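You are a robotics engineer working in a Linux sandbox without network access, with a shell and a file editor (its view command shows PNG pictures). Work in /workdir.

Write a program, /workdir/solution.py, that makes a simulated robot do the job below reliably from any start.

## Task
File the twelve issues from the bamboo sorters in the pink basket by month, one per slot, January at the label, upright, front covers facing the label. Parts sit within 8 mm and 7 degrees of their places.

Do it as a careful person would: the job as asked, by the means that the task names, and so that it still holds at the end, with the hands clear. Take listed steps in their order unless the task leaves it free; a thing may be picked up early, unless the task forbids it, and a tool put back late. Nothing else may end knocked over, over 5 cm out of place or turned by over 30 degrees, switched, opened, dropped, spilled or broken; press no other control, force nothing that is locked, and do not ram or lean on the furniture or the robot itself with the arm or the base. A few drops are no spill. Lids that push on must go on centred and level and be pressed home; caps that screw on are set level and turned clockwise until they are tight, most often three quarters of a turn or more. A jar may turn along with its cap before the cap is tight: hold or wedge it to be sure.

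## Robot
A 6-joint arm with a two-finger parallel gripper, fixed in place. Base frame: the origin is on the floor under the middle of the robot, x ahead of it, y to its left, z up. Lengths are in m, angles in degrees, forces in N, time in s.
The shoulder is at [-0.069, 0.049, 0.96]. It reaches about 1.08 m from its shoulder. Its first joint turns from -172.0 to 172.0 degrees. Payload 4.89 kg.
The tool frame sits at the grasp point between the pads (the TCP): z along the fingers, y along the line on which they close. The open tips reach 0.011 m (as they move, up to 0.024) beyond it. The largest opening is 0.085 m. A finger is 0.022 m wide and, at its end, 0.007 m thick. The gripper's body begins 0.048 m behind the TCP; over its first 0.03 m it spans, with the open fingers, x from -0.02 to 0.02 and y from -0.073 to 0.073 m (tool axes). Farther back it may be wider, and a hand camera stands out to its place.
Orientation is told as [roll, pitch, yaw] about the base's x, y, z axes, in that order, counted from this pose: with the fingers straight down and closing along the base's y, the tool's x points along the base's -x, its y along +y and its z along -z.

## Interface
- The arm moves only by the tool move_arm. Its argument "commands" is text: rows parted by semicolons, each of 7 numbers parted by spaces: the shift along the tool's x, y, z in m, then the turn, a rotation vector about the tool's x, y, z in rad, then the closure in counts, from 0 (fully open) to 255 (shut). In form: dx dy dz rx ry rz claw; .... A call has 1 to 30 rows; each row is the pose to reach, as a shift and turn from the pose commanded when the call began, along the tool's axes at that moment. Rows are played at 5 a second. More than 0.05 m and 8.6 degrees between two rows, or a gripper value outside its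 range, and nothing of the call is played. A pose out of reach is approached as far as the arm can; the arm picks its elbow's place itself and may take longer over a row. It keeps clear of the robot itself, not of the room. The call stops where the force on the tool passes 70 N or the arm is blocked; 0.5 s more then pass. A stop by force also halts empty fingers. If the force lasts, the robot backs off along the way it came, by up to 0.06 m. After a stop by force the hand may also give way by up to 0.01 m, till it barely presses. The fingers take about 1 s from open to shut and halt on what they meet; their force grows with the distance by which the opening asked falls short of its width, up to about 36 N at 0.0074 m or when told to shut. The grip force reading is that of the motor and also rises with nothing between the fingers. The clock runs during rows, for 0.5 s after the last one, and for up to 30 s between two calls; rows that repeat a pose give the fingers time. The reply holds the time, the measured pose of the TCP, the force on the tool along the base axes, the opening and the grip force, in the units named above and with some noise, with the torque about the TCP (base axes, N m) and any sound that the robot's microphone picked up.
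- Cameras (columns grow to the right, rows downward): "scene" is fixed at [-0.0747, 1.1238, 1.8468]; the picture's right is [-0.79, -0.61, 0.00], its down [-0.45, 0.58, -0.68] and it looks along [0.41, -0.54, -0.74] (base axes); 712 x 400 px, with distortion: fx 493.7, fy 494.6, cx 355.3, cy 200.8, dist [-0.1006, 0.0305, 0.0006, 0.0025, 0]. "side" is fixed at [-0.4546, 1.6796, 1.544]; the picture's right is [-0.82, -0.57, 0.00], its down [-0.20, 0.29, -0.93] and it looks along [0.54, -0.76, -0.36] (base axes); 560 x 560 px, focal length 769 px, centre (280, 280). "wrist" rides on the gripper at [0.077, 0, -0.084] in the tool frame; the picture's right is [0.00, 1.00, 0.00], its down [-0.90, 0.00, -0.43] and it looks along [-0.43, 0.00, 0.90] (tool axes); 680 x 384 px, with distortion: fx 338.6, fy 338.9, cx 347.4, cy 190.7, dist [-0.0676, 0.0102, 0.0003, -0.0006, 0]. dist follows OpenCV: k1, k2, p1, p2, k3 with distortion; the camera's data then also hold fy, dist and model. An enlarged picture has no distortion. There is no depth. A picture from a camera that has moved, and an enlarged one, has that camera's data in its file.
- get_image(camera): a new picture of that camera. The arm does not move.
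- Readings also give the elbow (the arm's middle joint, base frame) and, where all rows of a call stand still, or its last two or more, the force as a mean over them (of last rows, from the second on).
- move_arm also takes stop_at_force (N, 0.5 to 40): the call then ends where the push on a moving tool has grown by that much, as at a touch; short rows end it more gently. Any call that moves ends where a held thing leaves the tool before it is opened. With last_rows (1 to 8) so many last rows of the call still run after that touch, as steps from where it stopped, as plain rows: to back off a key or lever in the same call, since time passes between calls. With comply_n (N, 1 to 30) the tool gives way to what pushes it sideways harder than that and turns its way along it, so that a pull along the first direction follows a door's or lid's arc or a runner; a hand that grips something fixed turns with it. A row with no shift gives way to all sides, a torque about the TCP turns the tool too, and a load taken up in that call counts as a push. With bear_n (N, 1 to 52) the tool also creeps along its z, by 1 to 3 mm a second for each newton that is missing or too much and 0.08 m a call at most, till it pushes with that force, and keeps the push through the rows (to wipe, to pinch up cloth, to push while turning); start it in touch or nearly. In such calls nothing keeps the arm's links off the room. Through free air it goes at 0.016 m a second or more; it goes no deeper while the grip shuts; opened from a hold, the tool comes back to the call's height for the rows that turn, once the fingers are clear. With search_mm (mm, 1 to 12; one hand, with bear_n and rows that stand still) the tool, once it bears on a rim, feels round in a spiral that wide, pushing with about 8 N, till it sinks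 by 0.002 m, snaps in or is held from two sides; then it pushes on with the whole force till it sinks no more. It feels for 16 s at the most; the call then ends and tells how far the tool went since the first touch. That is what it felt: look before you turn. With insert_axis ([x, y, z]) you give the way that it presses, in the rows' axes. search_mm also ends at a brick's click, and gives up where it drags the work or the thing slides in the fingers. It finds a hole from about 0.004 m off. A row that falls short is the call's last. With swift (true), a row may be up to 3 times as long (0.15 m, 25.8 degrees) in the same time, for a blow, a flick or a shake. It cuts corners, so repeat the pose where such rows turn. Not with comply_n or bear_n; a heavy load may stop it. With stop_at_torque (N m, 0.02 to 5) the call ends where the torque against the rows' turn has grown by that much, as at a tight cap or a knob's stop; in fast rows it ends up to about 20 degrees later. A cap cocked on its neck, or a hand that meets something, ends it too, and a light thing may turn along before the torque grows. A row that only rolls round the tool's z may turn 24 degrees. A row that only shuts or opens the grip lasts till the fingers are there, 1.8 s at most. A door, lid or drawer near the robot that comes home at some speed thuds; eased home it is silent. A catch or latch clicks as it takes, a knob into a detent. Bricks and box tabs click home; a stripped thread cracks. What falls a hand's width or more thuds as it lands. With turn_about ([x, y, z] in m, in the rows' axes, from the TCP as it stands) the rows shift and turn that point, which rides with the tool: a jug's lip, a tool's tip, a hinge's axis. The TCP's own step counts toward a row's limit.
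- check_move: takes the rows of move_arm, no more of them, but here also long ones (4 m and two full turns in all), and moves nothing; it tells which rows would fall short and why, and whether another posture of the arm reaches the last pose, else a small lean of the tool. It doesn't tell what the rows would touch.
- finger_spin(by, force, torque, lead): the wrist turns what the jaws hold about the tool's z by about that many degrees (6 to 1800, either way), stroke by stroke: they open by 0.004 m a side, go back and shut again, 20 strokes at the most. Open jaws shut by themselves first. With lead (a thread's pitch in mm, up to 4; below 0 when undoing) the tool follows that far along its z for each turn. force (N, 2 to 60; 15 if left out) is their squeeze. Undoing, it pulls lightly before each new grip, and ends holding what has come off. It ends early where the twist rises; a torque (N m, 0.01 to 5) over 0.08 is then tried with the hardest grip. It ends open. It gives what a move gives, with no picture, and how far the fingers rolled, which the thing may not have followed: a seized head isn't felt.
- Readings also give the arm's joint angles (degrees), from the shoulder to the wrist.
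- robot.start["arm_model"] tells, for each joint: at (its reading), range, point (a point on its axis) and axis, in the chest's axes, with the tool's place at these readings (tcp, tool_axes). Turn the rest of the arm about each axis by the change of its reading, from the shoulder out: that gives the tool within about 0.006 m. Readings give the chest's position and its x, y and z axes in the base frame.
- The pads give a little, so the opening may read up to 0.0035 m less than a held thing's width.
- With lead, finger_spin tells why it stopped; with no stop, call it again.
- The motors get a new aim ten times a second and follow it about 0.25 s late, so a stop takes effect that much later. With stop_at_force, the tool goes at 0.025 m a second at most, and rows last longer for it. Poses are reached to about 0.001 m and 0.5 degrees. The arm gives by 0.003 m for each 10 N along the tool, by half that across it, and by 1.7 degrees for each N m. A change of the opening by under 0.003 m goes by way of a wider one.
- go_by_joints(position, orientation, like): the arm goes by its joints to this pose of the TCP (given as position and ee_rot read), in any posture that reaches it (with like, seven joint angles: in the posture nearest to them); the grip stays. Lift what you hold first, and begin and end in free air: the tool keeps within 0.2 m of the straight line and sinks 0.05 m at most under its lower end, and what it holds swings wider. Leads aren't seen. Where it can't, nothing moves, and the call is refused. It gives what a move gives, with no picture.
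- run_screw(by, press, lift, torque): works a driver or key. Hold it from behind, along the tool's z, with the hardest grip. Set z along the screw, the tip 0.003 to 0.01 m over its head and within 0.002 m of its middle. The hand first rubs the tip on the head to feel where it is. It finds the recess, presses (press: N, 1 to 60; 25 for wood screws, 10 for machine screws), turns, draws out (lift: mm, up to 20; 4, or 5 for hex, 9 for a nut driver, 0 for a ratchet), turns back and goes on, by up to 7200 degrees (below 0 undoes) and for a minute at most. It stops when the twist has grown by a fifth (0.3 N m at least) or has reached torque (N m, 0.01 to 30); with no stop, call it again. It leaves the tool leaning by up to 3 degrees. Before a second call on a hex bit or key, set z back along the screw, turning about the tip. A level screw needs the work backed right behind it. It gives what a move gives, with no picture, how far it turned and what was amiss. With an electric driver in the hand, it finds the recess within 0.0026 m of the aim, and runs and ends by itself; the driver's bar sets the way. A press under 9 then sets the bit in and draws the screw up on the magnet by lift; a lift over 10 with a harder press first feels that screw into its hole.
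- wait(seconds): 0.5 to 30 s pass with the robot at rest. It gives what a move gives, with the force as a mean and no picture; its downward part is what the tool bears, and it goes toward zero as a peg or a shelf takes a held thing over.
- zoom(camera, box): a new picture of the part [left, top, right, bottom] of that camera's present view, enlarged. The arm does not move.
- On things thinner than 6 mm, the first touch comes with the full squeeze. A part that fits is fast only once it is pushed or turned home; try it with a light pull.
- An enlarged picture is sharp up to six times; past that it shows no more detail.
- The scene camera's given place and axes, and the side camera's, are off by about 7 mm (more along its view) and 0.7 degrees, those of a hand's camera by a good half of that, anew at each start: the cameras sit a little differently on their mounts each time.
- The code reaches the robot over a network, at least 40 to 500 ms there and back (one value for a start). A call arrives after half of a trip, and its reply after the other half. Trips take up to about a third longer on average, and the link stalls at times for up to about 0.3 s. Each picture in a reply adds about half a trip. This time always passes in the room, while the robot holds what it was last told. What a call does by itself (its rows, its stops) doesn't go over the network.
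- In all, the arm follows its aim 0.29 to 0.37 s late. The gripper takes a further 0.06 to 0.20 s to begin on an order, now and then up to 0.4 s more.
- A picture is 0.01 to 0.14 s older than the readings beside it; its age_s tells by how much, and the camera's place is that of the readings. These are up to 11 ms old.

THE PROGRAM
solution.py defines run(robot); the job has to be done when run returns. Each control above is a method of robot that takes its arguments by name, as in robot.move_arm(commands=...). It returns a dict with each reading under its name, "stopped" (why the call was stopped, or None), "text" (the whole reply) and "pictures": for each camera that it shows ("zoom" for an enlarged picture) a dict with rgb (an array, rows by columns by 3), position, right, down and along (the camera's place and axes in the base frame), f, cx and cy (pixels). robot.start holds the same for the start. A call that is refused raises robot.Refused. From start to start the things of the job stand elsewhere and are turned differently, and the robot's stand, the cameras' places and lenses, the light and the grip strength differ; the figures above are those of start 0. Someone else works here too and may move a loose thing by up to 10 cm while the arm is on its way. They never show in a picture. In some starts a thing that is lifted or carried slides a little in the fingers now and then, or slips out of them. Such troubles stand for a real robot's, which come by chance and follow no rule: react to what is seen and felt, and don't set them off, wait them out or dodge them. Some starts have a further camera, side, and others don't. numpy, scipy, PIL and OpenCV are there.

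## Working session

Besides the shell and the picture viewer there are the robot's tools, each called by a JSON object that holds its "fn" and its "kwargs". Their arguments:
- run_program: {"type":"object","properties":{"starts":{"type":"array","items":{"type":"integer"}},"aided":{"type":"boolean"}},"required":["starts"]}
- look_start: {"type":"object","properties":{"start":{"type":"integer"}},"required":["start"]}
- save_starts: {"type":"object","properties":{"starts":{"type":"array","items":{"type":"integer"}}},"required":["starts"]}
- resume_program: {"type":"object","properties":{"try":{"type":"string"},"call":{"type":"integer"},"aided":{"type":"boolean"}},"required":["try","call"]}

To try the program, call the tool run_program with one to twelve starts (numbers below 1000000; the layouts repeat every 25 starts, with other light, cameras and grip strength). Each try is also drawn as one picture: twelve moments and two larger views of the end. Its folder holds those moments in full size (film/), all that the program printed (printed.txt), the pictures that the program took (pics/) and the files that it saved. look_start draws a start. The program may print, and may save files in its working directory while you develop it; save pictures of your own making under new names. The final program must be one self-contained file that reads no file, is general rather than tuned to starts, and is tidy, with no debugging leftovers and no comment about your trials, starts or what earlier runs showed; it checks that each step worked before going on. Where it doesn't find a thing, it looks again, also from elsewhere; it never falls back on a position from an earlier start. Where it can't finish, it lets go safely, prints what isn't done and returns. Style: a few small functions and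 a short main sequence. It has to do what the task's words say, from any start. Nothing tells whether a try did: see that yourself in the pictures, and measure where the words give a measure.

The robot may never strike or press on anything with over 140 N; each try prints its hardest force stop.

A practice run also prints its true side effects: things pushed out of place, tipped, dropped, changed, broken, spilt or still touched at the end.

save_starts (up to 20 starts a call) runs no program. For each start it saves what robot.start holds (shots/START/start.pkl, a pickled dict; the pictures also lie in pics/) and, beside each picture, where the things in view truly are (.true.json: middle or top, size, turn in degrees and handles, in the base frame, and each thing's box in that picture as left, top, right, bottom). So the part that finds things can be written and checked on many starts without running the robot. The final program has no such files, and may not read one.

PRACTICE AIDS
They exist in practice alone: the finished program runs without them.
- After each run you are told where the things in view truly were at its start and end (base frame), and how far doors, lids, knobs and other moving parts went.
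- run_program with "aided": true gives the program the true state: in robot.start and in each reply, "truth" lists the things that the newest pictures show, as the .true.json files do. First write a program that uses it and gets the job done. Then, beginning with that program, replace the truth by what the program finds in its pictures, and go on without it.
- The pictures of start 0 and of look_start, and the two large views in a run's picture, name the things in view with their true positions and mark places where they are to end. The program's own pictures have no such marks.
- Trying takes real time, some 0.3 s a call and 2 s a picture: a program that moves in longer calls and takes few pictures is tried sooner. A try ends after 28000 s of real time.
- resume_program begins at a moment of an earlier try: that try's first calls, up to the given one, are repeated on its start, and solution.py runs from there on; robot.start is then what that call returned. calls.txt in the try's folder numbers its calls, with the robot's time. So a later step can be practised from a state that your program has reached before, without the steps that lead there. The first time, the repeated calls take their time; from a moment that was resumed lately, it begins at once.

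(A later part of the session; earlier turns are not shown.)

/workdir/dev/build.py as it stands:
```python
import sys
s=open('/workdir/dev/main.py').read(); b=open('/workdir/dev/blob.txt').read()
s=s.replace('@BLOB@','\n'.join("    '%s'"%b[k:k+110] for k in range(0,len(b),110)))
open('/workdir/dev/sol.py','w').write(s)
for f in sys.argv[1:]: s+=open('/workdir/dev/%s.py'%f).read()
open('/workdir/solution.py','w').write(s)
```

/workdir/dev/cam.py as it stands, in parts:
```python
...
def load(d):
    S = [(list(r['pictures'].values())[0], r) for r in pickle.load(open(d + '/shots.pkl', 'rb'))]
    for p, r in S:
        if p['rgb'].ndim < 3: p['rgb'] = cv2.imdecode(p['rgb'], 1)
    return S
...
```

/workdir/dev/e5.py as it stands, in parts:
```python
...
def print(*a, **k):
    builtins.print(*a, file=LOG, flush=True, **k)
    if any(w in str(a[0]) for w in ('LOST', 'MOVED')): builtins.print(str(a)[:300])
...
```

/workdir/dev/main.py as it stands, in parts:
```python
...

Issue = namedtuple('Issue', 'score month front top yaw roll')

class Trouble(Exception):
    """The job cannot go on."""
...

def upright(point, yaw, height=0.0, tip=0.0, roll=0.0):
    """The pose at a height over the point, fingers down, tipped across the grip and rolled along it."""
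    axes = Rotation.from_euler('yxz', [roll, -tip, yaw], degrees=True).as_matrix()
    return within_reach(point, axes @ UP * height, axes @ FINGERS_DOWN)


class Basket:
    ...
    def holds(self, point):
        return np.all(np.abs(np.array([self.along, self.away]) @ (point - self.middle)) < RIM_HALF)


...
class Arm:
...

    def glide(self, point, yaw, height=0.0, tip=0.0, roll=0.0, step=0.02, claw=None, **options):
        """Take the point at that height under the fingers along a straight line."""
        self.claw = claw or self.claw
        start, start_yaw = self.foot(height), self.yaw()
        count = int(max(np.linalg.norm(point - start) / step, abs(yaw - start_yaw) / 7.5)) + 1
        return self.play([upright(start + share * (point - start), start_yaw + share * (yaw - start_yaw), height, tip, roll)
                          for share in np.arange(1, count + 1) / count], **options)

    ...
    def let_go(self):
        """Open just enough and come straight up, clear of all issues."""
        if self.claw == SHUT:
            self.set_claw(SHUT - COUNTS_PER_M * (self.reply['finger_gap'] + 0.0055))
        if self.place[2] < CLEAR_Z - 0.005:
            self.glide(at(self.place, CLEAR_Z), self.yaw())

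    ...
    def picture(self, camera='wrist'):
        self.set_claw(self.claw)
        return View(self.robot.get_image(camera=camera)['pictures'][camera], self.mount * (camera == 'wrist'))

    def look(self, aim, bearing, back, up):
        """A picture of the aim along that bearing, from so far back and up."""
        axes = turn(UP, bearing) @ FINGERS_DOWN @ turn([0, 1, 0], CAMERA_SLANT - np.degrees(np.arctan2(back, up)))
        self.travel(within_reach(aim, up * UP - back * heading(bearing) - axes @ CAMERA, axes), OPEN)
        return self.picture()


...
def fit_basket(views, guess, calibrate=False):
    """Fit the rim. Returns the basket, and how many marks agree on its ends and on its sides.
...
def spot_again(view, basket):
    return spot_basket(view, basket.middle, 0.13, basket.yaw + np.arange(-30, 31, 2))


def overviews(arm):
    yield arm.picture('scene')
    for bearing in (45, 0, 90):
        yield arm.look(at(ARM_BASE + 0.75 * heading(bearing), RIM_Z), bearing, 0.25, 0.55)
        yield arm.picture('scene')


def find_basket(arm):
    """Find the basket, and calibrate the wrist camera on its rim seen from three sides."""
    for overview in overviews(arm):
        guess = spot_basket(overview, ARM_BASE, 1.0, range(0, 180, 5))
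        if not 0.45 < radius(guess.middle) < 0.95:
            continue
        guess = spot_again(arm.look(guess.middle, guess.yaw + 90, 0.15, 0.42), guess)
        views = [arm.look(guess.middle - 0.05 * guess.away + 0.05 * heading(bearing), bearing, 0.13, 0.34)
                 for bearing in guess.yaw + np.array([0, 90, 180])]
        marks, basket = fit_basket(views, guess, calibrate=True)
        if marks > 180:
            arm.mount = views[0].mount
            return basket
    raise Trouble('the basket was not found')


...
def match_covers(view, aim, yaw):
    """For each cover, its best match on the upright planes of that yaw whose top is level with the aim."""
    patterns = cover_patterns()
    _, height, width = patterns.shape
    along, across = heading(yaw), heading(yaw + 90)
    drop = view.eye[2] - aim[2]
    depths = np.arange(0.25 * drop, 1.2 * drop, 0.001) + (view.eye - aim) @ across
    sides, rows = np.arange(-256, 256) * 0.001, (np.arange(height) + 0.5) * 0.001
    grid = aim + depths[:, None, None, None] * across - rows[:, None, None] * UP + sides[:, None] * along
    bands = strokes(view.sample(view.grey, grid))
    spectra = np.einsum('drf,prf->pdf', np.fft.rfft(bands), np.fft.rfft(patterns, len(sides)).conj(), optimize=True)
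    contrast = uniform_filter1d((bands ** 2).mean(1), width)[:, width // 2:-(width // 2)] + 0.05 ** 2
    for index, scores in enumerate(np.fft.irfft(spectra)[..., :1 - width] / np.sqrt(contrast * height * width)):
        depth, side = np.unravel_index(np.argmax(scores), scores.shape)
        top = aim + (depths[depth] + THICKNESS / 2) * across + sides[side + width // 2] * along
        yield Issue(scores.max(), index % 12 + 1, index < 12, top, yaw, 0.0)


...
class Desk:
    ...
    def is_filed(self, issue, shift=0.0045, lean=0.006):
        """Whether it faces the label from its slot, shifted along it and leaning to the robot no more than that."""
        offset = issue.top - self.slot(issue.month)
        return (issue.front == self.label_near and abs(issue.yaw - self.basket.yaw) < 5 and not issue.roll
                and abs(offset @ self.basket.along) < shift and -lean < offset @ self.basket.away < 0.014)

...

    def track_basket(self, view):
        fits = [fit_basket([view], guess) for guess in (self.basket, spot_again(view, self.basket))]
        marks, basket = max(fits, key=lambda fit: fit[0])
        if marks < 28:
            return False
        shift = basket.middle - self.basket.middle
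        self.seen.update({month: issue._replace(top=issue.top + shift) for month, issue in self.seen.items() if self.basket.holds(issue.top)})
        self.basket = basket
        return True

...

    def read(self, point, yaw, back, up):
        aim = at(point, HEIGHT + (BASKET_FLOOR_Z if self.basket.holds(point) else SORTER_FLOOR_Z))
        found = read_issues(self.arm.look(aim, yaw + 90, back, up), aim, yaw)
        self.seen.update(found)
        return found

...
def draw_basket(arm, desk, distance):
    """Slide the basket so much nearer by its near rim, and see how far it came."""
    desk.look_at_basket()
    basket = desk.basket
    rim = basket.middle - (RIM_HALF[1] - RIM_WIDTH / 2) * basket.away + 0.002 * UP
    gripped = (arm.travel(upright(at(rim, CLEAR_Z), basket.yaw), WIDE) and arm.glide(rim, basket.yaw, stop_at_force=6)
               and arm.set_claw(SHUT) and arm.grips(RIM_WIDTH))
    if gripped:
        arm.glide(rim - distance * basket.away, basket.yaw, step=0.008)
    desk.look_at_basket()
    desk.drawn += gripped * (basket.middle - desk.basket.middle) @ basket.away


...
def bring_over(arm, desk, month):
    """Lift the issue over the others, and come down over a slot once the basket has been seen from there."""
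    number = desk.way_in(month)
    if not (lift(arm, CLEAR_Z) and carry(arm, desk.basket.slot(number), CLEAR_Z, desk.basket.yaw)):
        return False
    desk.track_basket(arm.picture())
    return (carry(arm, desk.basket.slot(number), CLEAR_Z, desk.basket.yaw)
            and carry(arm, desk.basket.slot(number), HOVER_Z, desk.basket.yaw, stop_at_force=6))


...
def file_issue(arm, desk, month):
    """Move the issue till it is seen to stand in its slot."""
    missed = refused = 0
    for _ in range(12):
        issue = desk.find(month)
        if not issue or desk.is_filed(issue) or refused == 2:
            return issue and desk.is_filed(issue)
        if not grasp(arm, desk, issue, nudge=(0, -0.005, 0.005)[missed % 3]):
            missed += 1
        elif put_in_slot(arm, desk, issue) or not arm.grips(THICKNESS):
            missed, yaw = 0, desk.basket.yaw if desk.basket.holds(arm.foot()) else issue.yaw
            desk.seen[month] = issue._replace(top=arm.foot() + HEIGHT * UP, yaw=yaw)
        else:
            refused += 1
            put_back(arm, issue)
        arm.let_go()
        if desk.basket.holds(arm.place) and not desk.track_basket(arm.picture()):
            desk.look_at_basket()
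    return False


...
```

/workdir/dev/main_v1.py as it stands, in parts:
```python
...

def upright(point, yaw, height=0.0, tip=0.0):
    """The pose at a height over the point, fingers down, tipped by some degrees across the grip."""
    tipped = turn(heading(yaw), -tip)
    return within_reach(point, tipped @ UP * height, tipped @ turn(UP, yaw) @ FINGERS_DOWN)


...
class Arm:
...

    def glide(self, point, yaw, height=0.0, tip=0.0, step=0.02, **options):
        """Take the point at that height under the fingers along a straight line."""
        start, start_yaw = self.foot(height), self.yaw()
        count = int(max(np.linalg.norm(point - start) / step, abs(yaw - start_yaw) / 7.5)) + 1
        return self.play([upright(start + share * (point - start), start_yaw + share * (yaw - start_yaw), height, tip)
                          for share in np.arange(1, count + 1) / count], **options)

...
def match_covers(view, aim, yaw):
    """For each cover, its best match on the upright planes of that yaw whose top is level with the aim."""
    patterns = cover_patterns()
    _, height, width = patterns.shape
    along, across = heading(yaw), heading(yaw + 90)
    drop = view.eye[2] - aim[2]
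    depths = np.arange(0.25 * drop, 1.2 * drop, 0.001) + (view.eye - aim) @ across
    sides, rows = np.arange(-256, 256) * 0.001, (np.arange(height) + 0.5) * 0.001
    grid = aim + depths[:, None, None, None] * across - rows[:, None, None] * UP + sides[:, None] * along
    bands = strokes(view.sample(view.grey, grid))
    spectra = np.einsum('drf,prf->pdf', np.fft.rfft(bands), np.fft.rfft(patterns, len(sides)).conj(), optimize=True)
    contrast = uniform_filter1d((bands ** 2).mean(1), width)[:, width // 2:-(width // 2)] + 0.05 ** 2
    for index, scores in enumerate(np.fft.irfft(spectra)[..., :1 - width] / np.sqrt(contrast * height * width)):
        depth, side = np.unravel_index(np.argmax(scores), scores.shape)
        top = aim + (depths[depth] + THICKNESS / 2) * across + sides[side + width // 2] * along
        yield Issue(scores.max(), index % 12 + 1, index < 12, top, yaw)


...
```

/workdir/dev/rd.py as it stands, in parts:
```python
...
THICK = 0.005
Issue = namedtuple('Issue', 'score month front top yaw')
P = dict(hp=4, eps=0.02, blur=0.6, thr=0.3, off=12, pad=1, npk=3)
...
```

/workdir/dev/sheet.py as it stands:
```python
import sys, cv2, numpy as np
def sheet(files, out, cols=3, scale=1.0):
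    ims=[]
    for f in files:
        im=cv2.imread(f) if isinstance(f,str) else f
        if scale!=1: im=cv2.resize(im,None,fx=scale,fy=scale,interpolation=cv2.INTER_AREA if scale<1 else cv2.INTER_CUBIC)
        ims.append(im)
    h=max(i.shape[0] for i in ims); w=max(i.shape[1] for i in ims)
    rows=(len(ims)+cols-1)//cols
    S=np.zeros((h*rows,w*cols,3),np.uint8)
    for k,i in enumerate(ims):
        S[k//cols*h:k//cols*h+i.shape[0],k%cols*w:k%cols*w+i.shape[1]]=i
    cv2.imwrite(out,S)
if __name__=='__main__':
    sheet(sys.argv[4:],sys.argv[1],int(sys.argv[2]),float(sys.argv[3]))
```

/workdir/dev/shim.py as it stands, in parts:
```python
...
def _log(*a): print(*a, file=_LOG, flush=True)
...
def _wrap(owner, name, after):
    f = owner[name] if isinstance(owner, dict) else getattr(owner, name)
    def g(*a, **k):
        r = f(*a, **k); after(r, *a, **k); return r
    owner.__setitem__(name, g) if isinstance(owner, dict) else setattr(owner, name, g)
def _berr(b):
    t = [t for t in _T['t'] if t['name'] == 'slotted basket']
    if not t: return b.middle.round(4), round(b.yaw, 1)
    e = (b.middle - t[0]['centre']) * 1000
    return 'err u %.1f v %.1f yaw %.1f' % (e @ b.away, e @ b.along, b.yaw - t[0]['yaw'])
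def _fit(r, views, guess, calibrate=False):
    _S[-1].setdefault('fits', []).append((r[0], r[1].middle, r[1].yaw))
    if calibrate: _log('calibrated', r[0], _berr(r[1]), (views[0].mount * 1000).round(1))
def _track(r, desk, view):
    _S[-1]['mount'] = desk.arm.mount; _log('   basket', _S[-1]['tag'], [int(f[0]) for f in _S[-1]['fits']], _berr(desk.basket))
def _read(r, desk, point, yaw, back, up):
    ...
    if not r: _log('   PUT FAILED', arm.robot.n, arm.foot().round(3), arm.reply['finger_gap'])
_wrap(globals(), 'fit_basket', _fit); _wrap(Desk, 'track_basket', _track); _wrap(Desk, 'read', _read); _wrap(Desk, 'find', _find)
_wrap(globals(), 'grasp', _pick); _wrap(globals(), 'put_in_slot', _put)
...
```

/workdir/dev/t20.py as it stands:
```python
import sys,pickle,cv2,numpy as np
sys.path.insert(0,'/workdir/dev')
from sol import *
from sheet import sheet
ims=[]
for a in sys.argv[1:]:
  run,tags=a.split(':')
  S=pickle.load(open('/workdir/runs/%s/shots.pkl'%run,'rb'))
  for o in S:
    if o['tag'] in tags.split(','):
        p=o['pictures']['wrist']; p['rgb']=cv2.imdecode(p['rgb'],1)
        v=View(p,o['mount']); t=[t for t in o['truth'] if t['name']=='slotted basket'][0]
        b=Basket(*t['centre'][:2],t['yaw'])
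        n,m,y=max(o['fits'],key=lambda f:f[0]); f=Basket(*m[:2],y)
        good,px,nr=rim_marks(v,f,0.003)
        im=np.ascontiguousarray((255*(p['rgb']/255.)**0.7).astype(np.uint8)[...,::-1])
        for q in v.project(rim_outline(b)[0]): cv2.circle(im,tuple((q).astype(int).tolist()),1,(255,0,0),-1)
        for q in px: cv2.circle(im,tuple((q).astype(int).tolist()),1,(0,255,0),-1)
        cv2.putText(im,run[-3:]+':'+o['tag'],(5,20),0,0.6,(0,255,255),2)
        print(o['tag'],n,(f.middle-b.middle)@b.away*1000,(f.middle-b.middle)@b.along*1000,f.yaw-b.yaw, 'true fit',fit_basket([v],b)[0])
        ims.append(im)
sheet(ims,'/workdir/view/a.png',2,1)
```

```bash
cd /workdir; cat > dev/t23.py <<'E'
import pickle,numpy as np,sys
R=pickle.load(open('dev/t22.pkl','rb'))
for name,key in (('sum',lambda f:f[0]+f[1]),('prod',lambda f:f[0]*f[1])):
  for E,S in ((10,2),(15,3),(20,3),(20,5),(20,8)):
    print('--',name,E,S)
    for kind in ('look','skim','high'):
        line=kind
        for moved in (0,1):
            X=[(a,t,max(r,key=key)) for a,t,k,m,r in R if k==kind and m==moved]
            A=[(a,t,f) for a,t,f in X if f[0]>=E and f[1]>=S]
            bad=[(a,t,np.round(f,1).tolist()) for a,t,f in A if np.hypot(f[2],f[3])>5 or abs(f[4])>2]
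            line+=' | moved %d acc %d/%d bad %d'%(moved,len(A),len(X),len(bad))
            if name=='sum' and (E,S)==(15,3): print('    ',kind,moved,bad)
        print(line)
X=np.array([max(r,key=lambda f:f[0]+f[1]) for a,t,k,m,r in R if k=='look' and m==0]); print(X.round(1))
E
python3 dev/t23.py
```

```text
-- sum 10 2
look | moved 0 acc 26/30 bad 0 | moved 1 acc 26/30 bad 0
skim | moved 0 acc 149/150 bad 2 | moved 1 acc 146/150 bad 1
high | moved 0 acc 137/146 bad 2 | moved 1 acc 136/146 bad 1
-- sum 15 3
     look 0 []
     look 1 []
look | moved 0 acc 26/30 bad 0 | moved 1 acc 26/30 bad 0
     skim 0 [('104', '304', [15.8, 13.2, 27.7, -0.9, 1.1])]
     skim 1 []
skim | moved 0 acc 147/150 bad 1 | moved 1 acc 144/150 bad 0
     high 0 [('102', '358', [18.8, 3.2, 83.3, -6.2, -0.6])]
     high 1 [('102', '358', [18.7, 3.2, 83.5, -4.4, -1.0])]
high | moved 0 acc 136/146 bad 1 | moved 1 acc 136/146 bad 1
-- sum 20 3
look | moved 0 acc 26/30 bad 0 | moved 1 acc 26/30 bad 0
skim | moved 0 acc 146/150 bad 0 | moved 1 acc 144/150 bad 0
high | moved 0 acc 135/146 bad 0 | moved 1 acc 135/146 bad 0
-- sum 20 5
look | moved 0 acc 26/30 bad 0 | moved 1 acc 26/30 bad 0
skim | moved 0 acc 137/150 bad 0 | moved 1 acc 137/150 bad 0
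high | moved 0 acc 132/146 bad 0 | moved 1 acc 133/146 bad 0
-- sum 20 8
look | moved 0 acc 26/30 bad 0 | moved 1 acc 26/30 bad 0
skim | moved 0 acc 122/150 bad 0 | moved 1 acc 118/150 bad 0
high | moved 0 acc 119/146 bad 0 | moved 1 acc 116/146 bad 0
-- prod 10 2
look | moved 0 acc 26/30 bad 0 | moved 1 acc 26/30 bad 0
skim | moved 0 acc 149/150 bad 2 | moved 1 acc 146/150 bad 1
high | moved 0 acc 137/146 bad 2 | moved 1 acc 136/146 bad 2
-- prod 15 3
look | moved 0 acc 26/30 bad 0 | moved 1 acc 26/30 bad 0
skim | moved 0 acc 147/150 bad 1 | moved 1 acc 144/150 bad 0
high | moved 0 acc 136/146 bad 1 | moved 1 acc 136/146 bad 2
-- prod 20 3
look | moved 0 acc 26/30 bad 0 | moved 1 acc 26/30 bad 0
skim | moved 0 acc 146/150 bad 0 | moved 1 acc 144/150 bad 0
high | moved 0 acc 135/146 bad 0 | moved 1 acc 135/146 bad 1
-- prod 20 5
look | moved 0 acc 26/30 bad 0 | moved 1 acc 26/30 bad 0
skim | moved 0 acc 139/150 bad 0 | moved 1 acc 137/150 bad 0
high | moved 0 acc 132/146 bad 0 | moved 1 acc 133/146 bad 1
-- prod 20 8
look | moved 0 acc 26/30 bad 0 | moved 1 acc 26/30 bad 0
skim | moved 0 acc 123/150 bad 0 | moved 1 acc 118/150 bad 0
high | moved 0 acc 119/146 bad 0 | moved 1 acc 116/146 bad 1
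[[32.  11.  -0.8 -0.1 -0.3]
 [33.8 74.2  0.8  0.4  0.1]
 [34.5 78.5  1.5  0.8 -0.2]
 [32.1 69.9  0.3  0.3 -0.3]
 [31.1 72.9  0.1  0.1 -0.3]
 [34.3 12.7  1.1 -0.2 -0.4]
 [32.8 11.2 -0.5  0.3  0.2]
 [32.1 13.9 -0.1  1.9 -0.1]
 [32.2 72.8 -1.9  0.   0.6]
 [32.1 72.9 -1.8  0.2  0.8]
 [32.9 69.1 -1.5  0.1  0.8]
 [ 4.7 74.3 -0.1 -0.8  0.8]
 [33.9 12.1 -2.  -0.   0.4]
 [33.1 11.9 -0.7 -1.6 -0.2]
 [33.  12.  -1.3 -1.1  0.3]
 [32.  12.  -0.4  1.1  0.2]
 [30.  55.  -1.5 -2.5  0.2]
 [ 3.1 75.9  1.3 -2.  -0. ]
 [33.9 74.1 -1.3 -1.2 -0. ]
 [ 0.  68.   1.3 -0.9  0.2]
 [33.  54.  -0.9 -1.4 -0.1]
 [ 1.1 66.9  2.3 -2.8  0.4]
 [33.1 13.9 -1.9 -2.2  0.3]
 [30.9 13.1 -0.3 -1.1  0. ]
 [33.  76.  -2.  -0.4  0.6]
 [32.8 75.2 -1.9 -0.1  0.9]
 [32.1 75.9 -2.  -0.3  1. ]
 [31.  75.  -1.8 -0.4  0.1]
 [32.1 14.9 -2.2 -0.5  0.1]
 [34.7 12.3 -0.5 -0.9 -0. ]]
```

```bash
cd /workdir; python3 - <<'E'
import pickle
R=pickle.load(open('dev/t22.pkl','rb'))
for a,t,k,m,r in R:
    f=max(r,key=lambda f:f[0]+f[1])
    if k=='look' and m==0: print(a,t,round(f[0]),round(f[1]),end=' | ')
E
sed -i 's/good,px,nr=rim_marks(v,f,0.003)/good,px,nr=rim_marks(v,f,0.003,True)/; s/,fit_basket(\[v\],b)\[0\])/,fit_basket([v],b)[1:])/' dev/t20.py
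```

```text
100 437 32 11 | 101 21 34 74 | 101 30 34 78 | 101 71 32 70 | 101 80 31 73 | 101 402 34 13 | 102 378 33 11 | 103 447 32 14 | 104 21 32 73 | 104 30 32 73 | 104 129 33 69 | 104 138 5 74 | 104 450 34 12 | 105 378 33 12 | 106 378 33 12 | 107 379 32 12 | 108 21 30 55 | 108 29 3 76 | 108 32 34 74 | 108 41 0 68 | 108 227 33 54 | 108 236 1 67 | 108 464 33 14 | 109 472 31 13 | 110 21 33 76 | 110 30 33 75 | 110 71 32 76 | 110 80 31 75 | 110 402 32 15 | 111 404 35 12 | 
```

```bash
cd /workdir; python3 dev/t20.py 015_start104:129,138,450 015_start108:29,41,236
```

```text
129 111 -1.7970020607399801 -0.00905185669396169 0.687089083685855 true fit (np.float64(32.933012701892224), np.float64(68.06698729810778))
138 86 -0.12368022416218828 -0.8133118032910805 0.6703500847251505 true fit (np.float64(4.68301270189222), np.float64(73.31698729810776))
450 44 -2.194937630481097 -0.5955254045747472 0.7856179638267662 true fit (np.float64(34.31698729810778), np.float64(14.683012701892217))
29 114 -0.9199834312526193 -1.9593241851222896 0.06847083637434537 true fit (np.float64(3.1339745962155607), np.float64(75.86602540378442))
41 113 -1.4702002387640114 -0.8469089215153967 0.10233865057012537 true fit (np.float64(4.113592048596163e-30), np.float64(68.99999999999999))
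236 71 1.1685133015924645 -2.6597383483920716 0.3110654648717315 true fit (np.float64(1.1339745962155618), np.float64(66.86602540378443))
```

View /workdir/view/a.png

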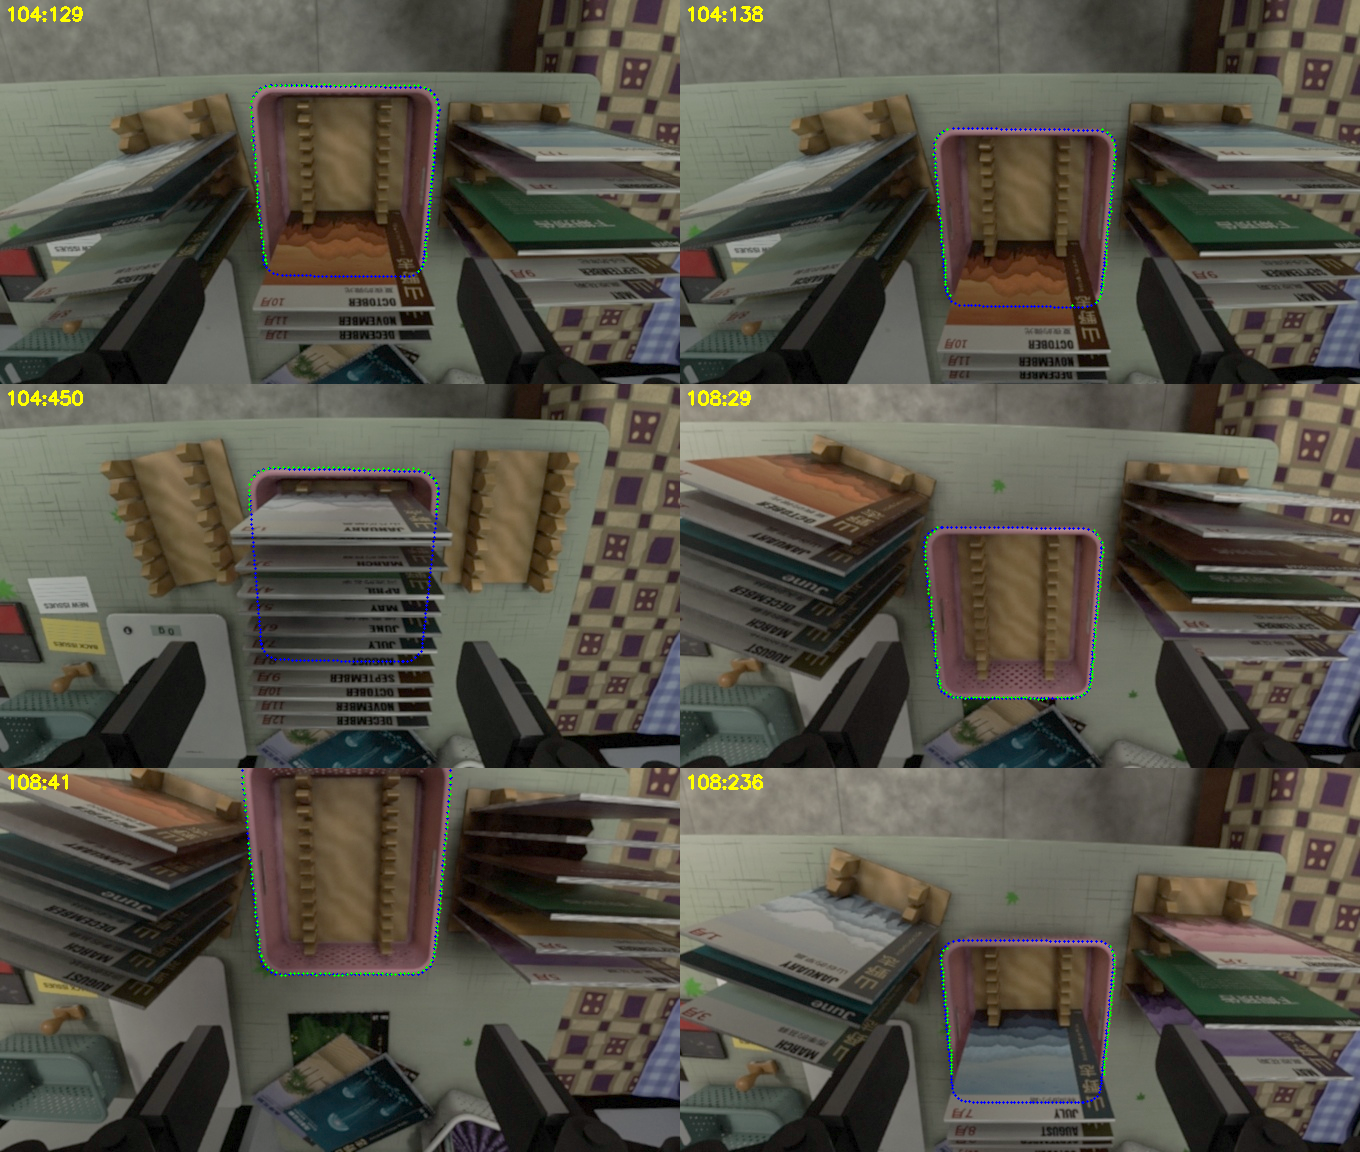

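```bash
cd /workdir; python3 - <<'E'
s=open('dev/main.py').read()
def rep(a,b,n=1):
    global s
    assert s.count(a)==n,(a,s.count(a))
    s=s.replace(a,b)
rep("Issue = namedtuple('Issue', 'score month front top yaw roll')","Issue = namedtuple('Issue', 'score month front top yaw')")
rep('''def upright(point, yaw, height=0.0, tip=0.0, roll=0.0):
    """The pose at a height over the point, fingers down, tipped across the grip and rolled along it."""
    axes = Rotation.from_euler('yxz', [roll, -tip, yaw], degrees=True).as_matrix()
''','''def upright(point, yaw, height=0.0, tip=0.0):
    """The pose at a height over the point, with the fingers down but for a tip across the grip."""
    axes = Rotation.from_euler('xz', [-tip, yaw], degrees=True).as_matrix()
''')
rep("tip=0.0, roll=0.0, step=0.02","tip=0.0, step=0.02")
rep("height, tip, roll)","height, tip)")
rep("index < 12, top, yaw, 0.0)","index < 12, top, yaw)")
rep(" < 5 and not issue.roll"," < 5")
rep('''def overviews(arm):''','''def locate_basket(view, last):
    """The basket as the picture shows it, and whether enough of its near end and its sides show to be sure."""
    basket, ends, sides = max((fit_basket([view], guess) for guess in (last, spot_again(view, last))), key=lambda fit: sum(fit[1:]))
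    return basket, ends > 20 and sides > 4


def overviews(arm):''')
rep('''        marks, basket = fit_basket(views, guess, calibrate=True)
        if marks > 180:''','''        basket, ends, sides = fit_basket(views, guess, calibrate=True)
        if ends + sides > 180:''')
old=s[s.index("    def track_basket(self, view):"):s.index("    def read(self, point")]
rep(old,'''    def note_basket(self, basket):
        for month, issue in self.seen.items():
            if self.basket.holds(issue.top):
                self.seen[month] = issue._replace(top=issue.top + basket.middle - self.basket.middle)
        self.basket = basket

    def look_at_basket(self):
        basket = self.basket
        for back in (0.18, 0.18, 0.14, 0.21):
            basket, sure = locate_basket(self.arm.look(basket.middle, basket.yaw + 90, back, 0.5), basket)
            if sure:
                return self.note_basket(basket)
        raise Trouble('the basket went out of sight')

    def glance_at_basket(self):
        """See past the held issue whether the basket has been moved."""
        basket, sure = locate_basket(self.arm.picture(), self.basket)
        if sure and (np.linalg.norm(basket.middle - self.basket.middle) > 0.007 or abs(basket.yaw - self.basket.yaw) > 2):
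            self.note_basket(basket)

''')
rep("desk.track_basket(arm.picture())\n    return (carry","desk.glance_at_basket()\n    return (carry")
rep("            desk.track_basket(arm.picture())\n","            desk.glance_at_basket()\n")
rep('''        arm.let_go()
        if desk.basket.holds(arm.place) and not desk.track_basket(arm.picture()):
            desk.look_at_basket()
''','''        desk.look_at_basket()
''')
open('dev/main.py','w').write(s)

s=open('dev/shim.py').read()
rep('''    _S[-1].setdefault('fits', []).append((r[0], r[1].middle, r[1].yaw))
    if calibrate: _log('calibrated', r[0], _berr(r[1]),''','''    _S[-1].setdefault('fits', []).append((r[1] + r[2], r[0].middle, r[0].yaw, r[1], r[2]))
    if calibrate: _log('calibrated', round(r[1] + r[2]), _berr(r[0]),''')
rep('''def _track(r, desk, view):
    _S[-1]['mount'] = desk.arm.mount; _log('   basket', _S[-1]['tag'], [int(f[0]) for f in _S[-1]['fits']], _berr(desk.basket))''',
'''def _track(r, desk, kind=''):
    _S[-1]['mount'] = desk.arm.mount; _log('   basket', _S[-1]['tag'], kind, [(int(f[3]), int(f[4])) for f in _S[-1]['fits']], _berr(desk.basket))''')
rep("_wrap(Desk, 'track_basket', _track);","_wrap(Desk, 'look_at_basket', _track); _wrap(Desk, 'glance_at_basket', lambda r, d: _track(r, d, 'glance'));")
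open('dev/shim.py','w').write(s)
E
grep -n "roll\|track_basket" dev/main.py dev/fault.py dev/shim.py; awk 'length>130{print FILENAME": "FNR": "length}' dev/main.py; python3 dev/build.py shim; python3 -c "import ast;ast.parse(open('solution.py').read())"; cat dev/fault.py; cat dev/chk.py
```

```text
dev/main.py: 150: 138
dev/main.py: 156: 135
dev/main.py: 299: 132
dev/main.py: 483: 139


import random as _rd
_CAP = 1000
def _fault(s, k):
    who = _who(); rows = [[float(x) for x in r.split()] for r in k['commands'].split('; ')]
    if len(rows) < 2: return None
    if who == 'skim<put_in_slot' and _rd.random() < 0.55:
        n = int(np.linalg.norm(rows[-1][:3]) / 0.004) + 1; cut = _rd.randint(0, n - 1); last = np.array(rows[-1])
        rows = [[*(last[:6] * (i + 1) / n), 255 if i < cut else 230] for i in [*range(cut % 3, n, 3), n - 1]]; name = 'level %d/%d' % (cut, n)
    elif who == 'lift<skim' and rows[-1][2] < -0.05 and _rd.random() < 0.3:
        cut = _rd.randint(1, len(rows) - 1); rows = [r[:6] + [255 if i < cut else 230] for i, r in enumerate(rows)] + [rows[-1][:6] + [230]]; name = 'lift %d' % cut
    else: return None
    k['commands'] = '; '.join(' '.join('%.5f' % x for x in r[:6]) + ' %d' % r[6] for r in rows[:30])
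    return name
import sys,glob,ast,numpy as np
M=[7,2,11,4,9,5,10,1,6,12,3,8]
def check(b,iss):
    a=np.radians(b[2]); al=np.array([np.cos(a),np.sin(a)]); aw=np.array([-np.sin(a),np.cos(a)])
    E=np.array([[(np.array(t[:2])-b[:2])@aw-(m-6.5)*.021,(np.array(t[:2])-b[:2])@al,t[2]-.8665,(t[3]-b[2])/1000] for m,t in zip(M,iss)])*1000
    d=np.linalg.norm(E[:,:3],axis=1)
    return 'n%d max %.1f (month %d) u %.1f..%.1f v %.1f..%.1f yaw %.0f'%(len(iss),d.max(),M[d.argmax()],E[:,0].min(),E[:,0].max(),E[:,1].min(),E[:,1].max(),abs(E[:,3]).max())
if __name__=='__main__':
  for d in sorted(glob.glob('/workdir/runs/%s_*'%sys.argv[1])):
    l=[l for l in open(d+'/log.txt') if l.startswith('END')]
    if not l: print(d[-9:],'no END'); continue
    T=ast.literal_eval(l[0][4:]); b=[t for t in T if t['name']=='slotted basket'][0]
    print(d[-9:],check(np.array([*b['centre'][:2],b['yaw']]),[(*t['centre'],t['yaw']) for t in T if t['name']=='monthly issue']))
```

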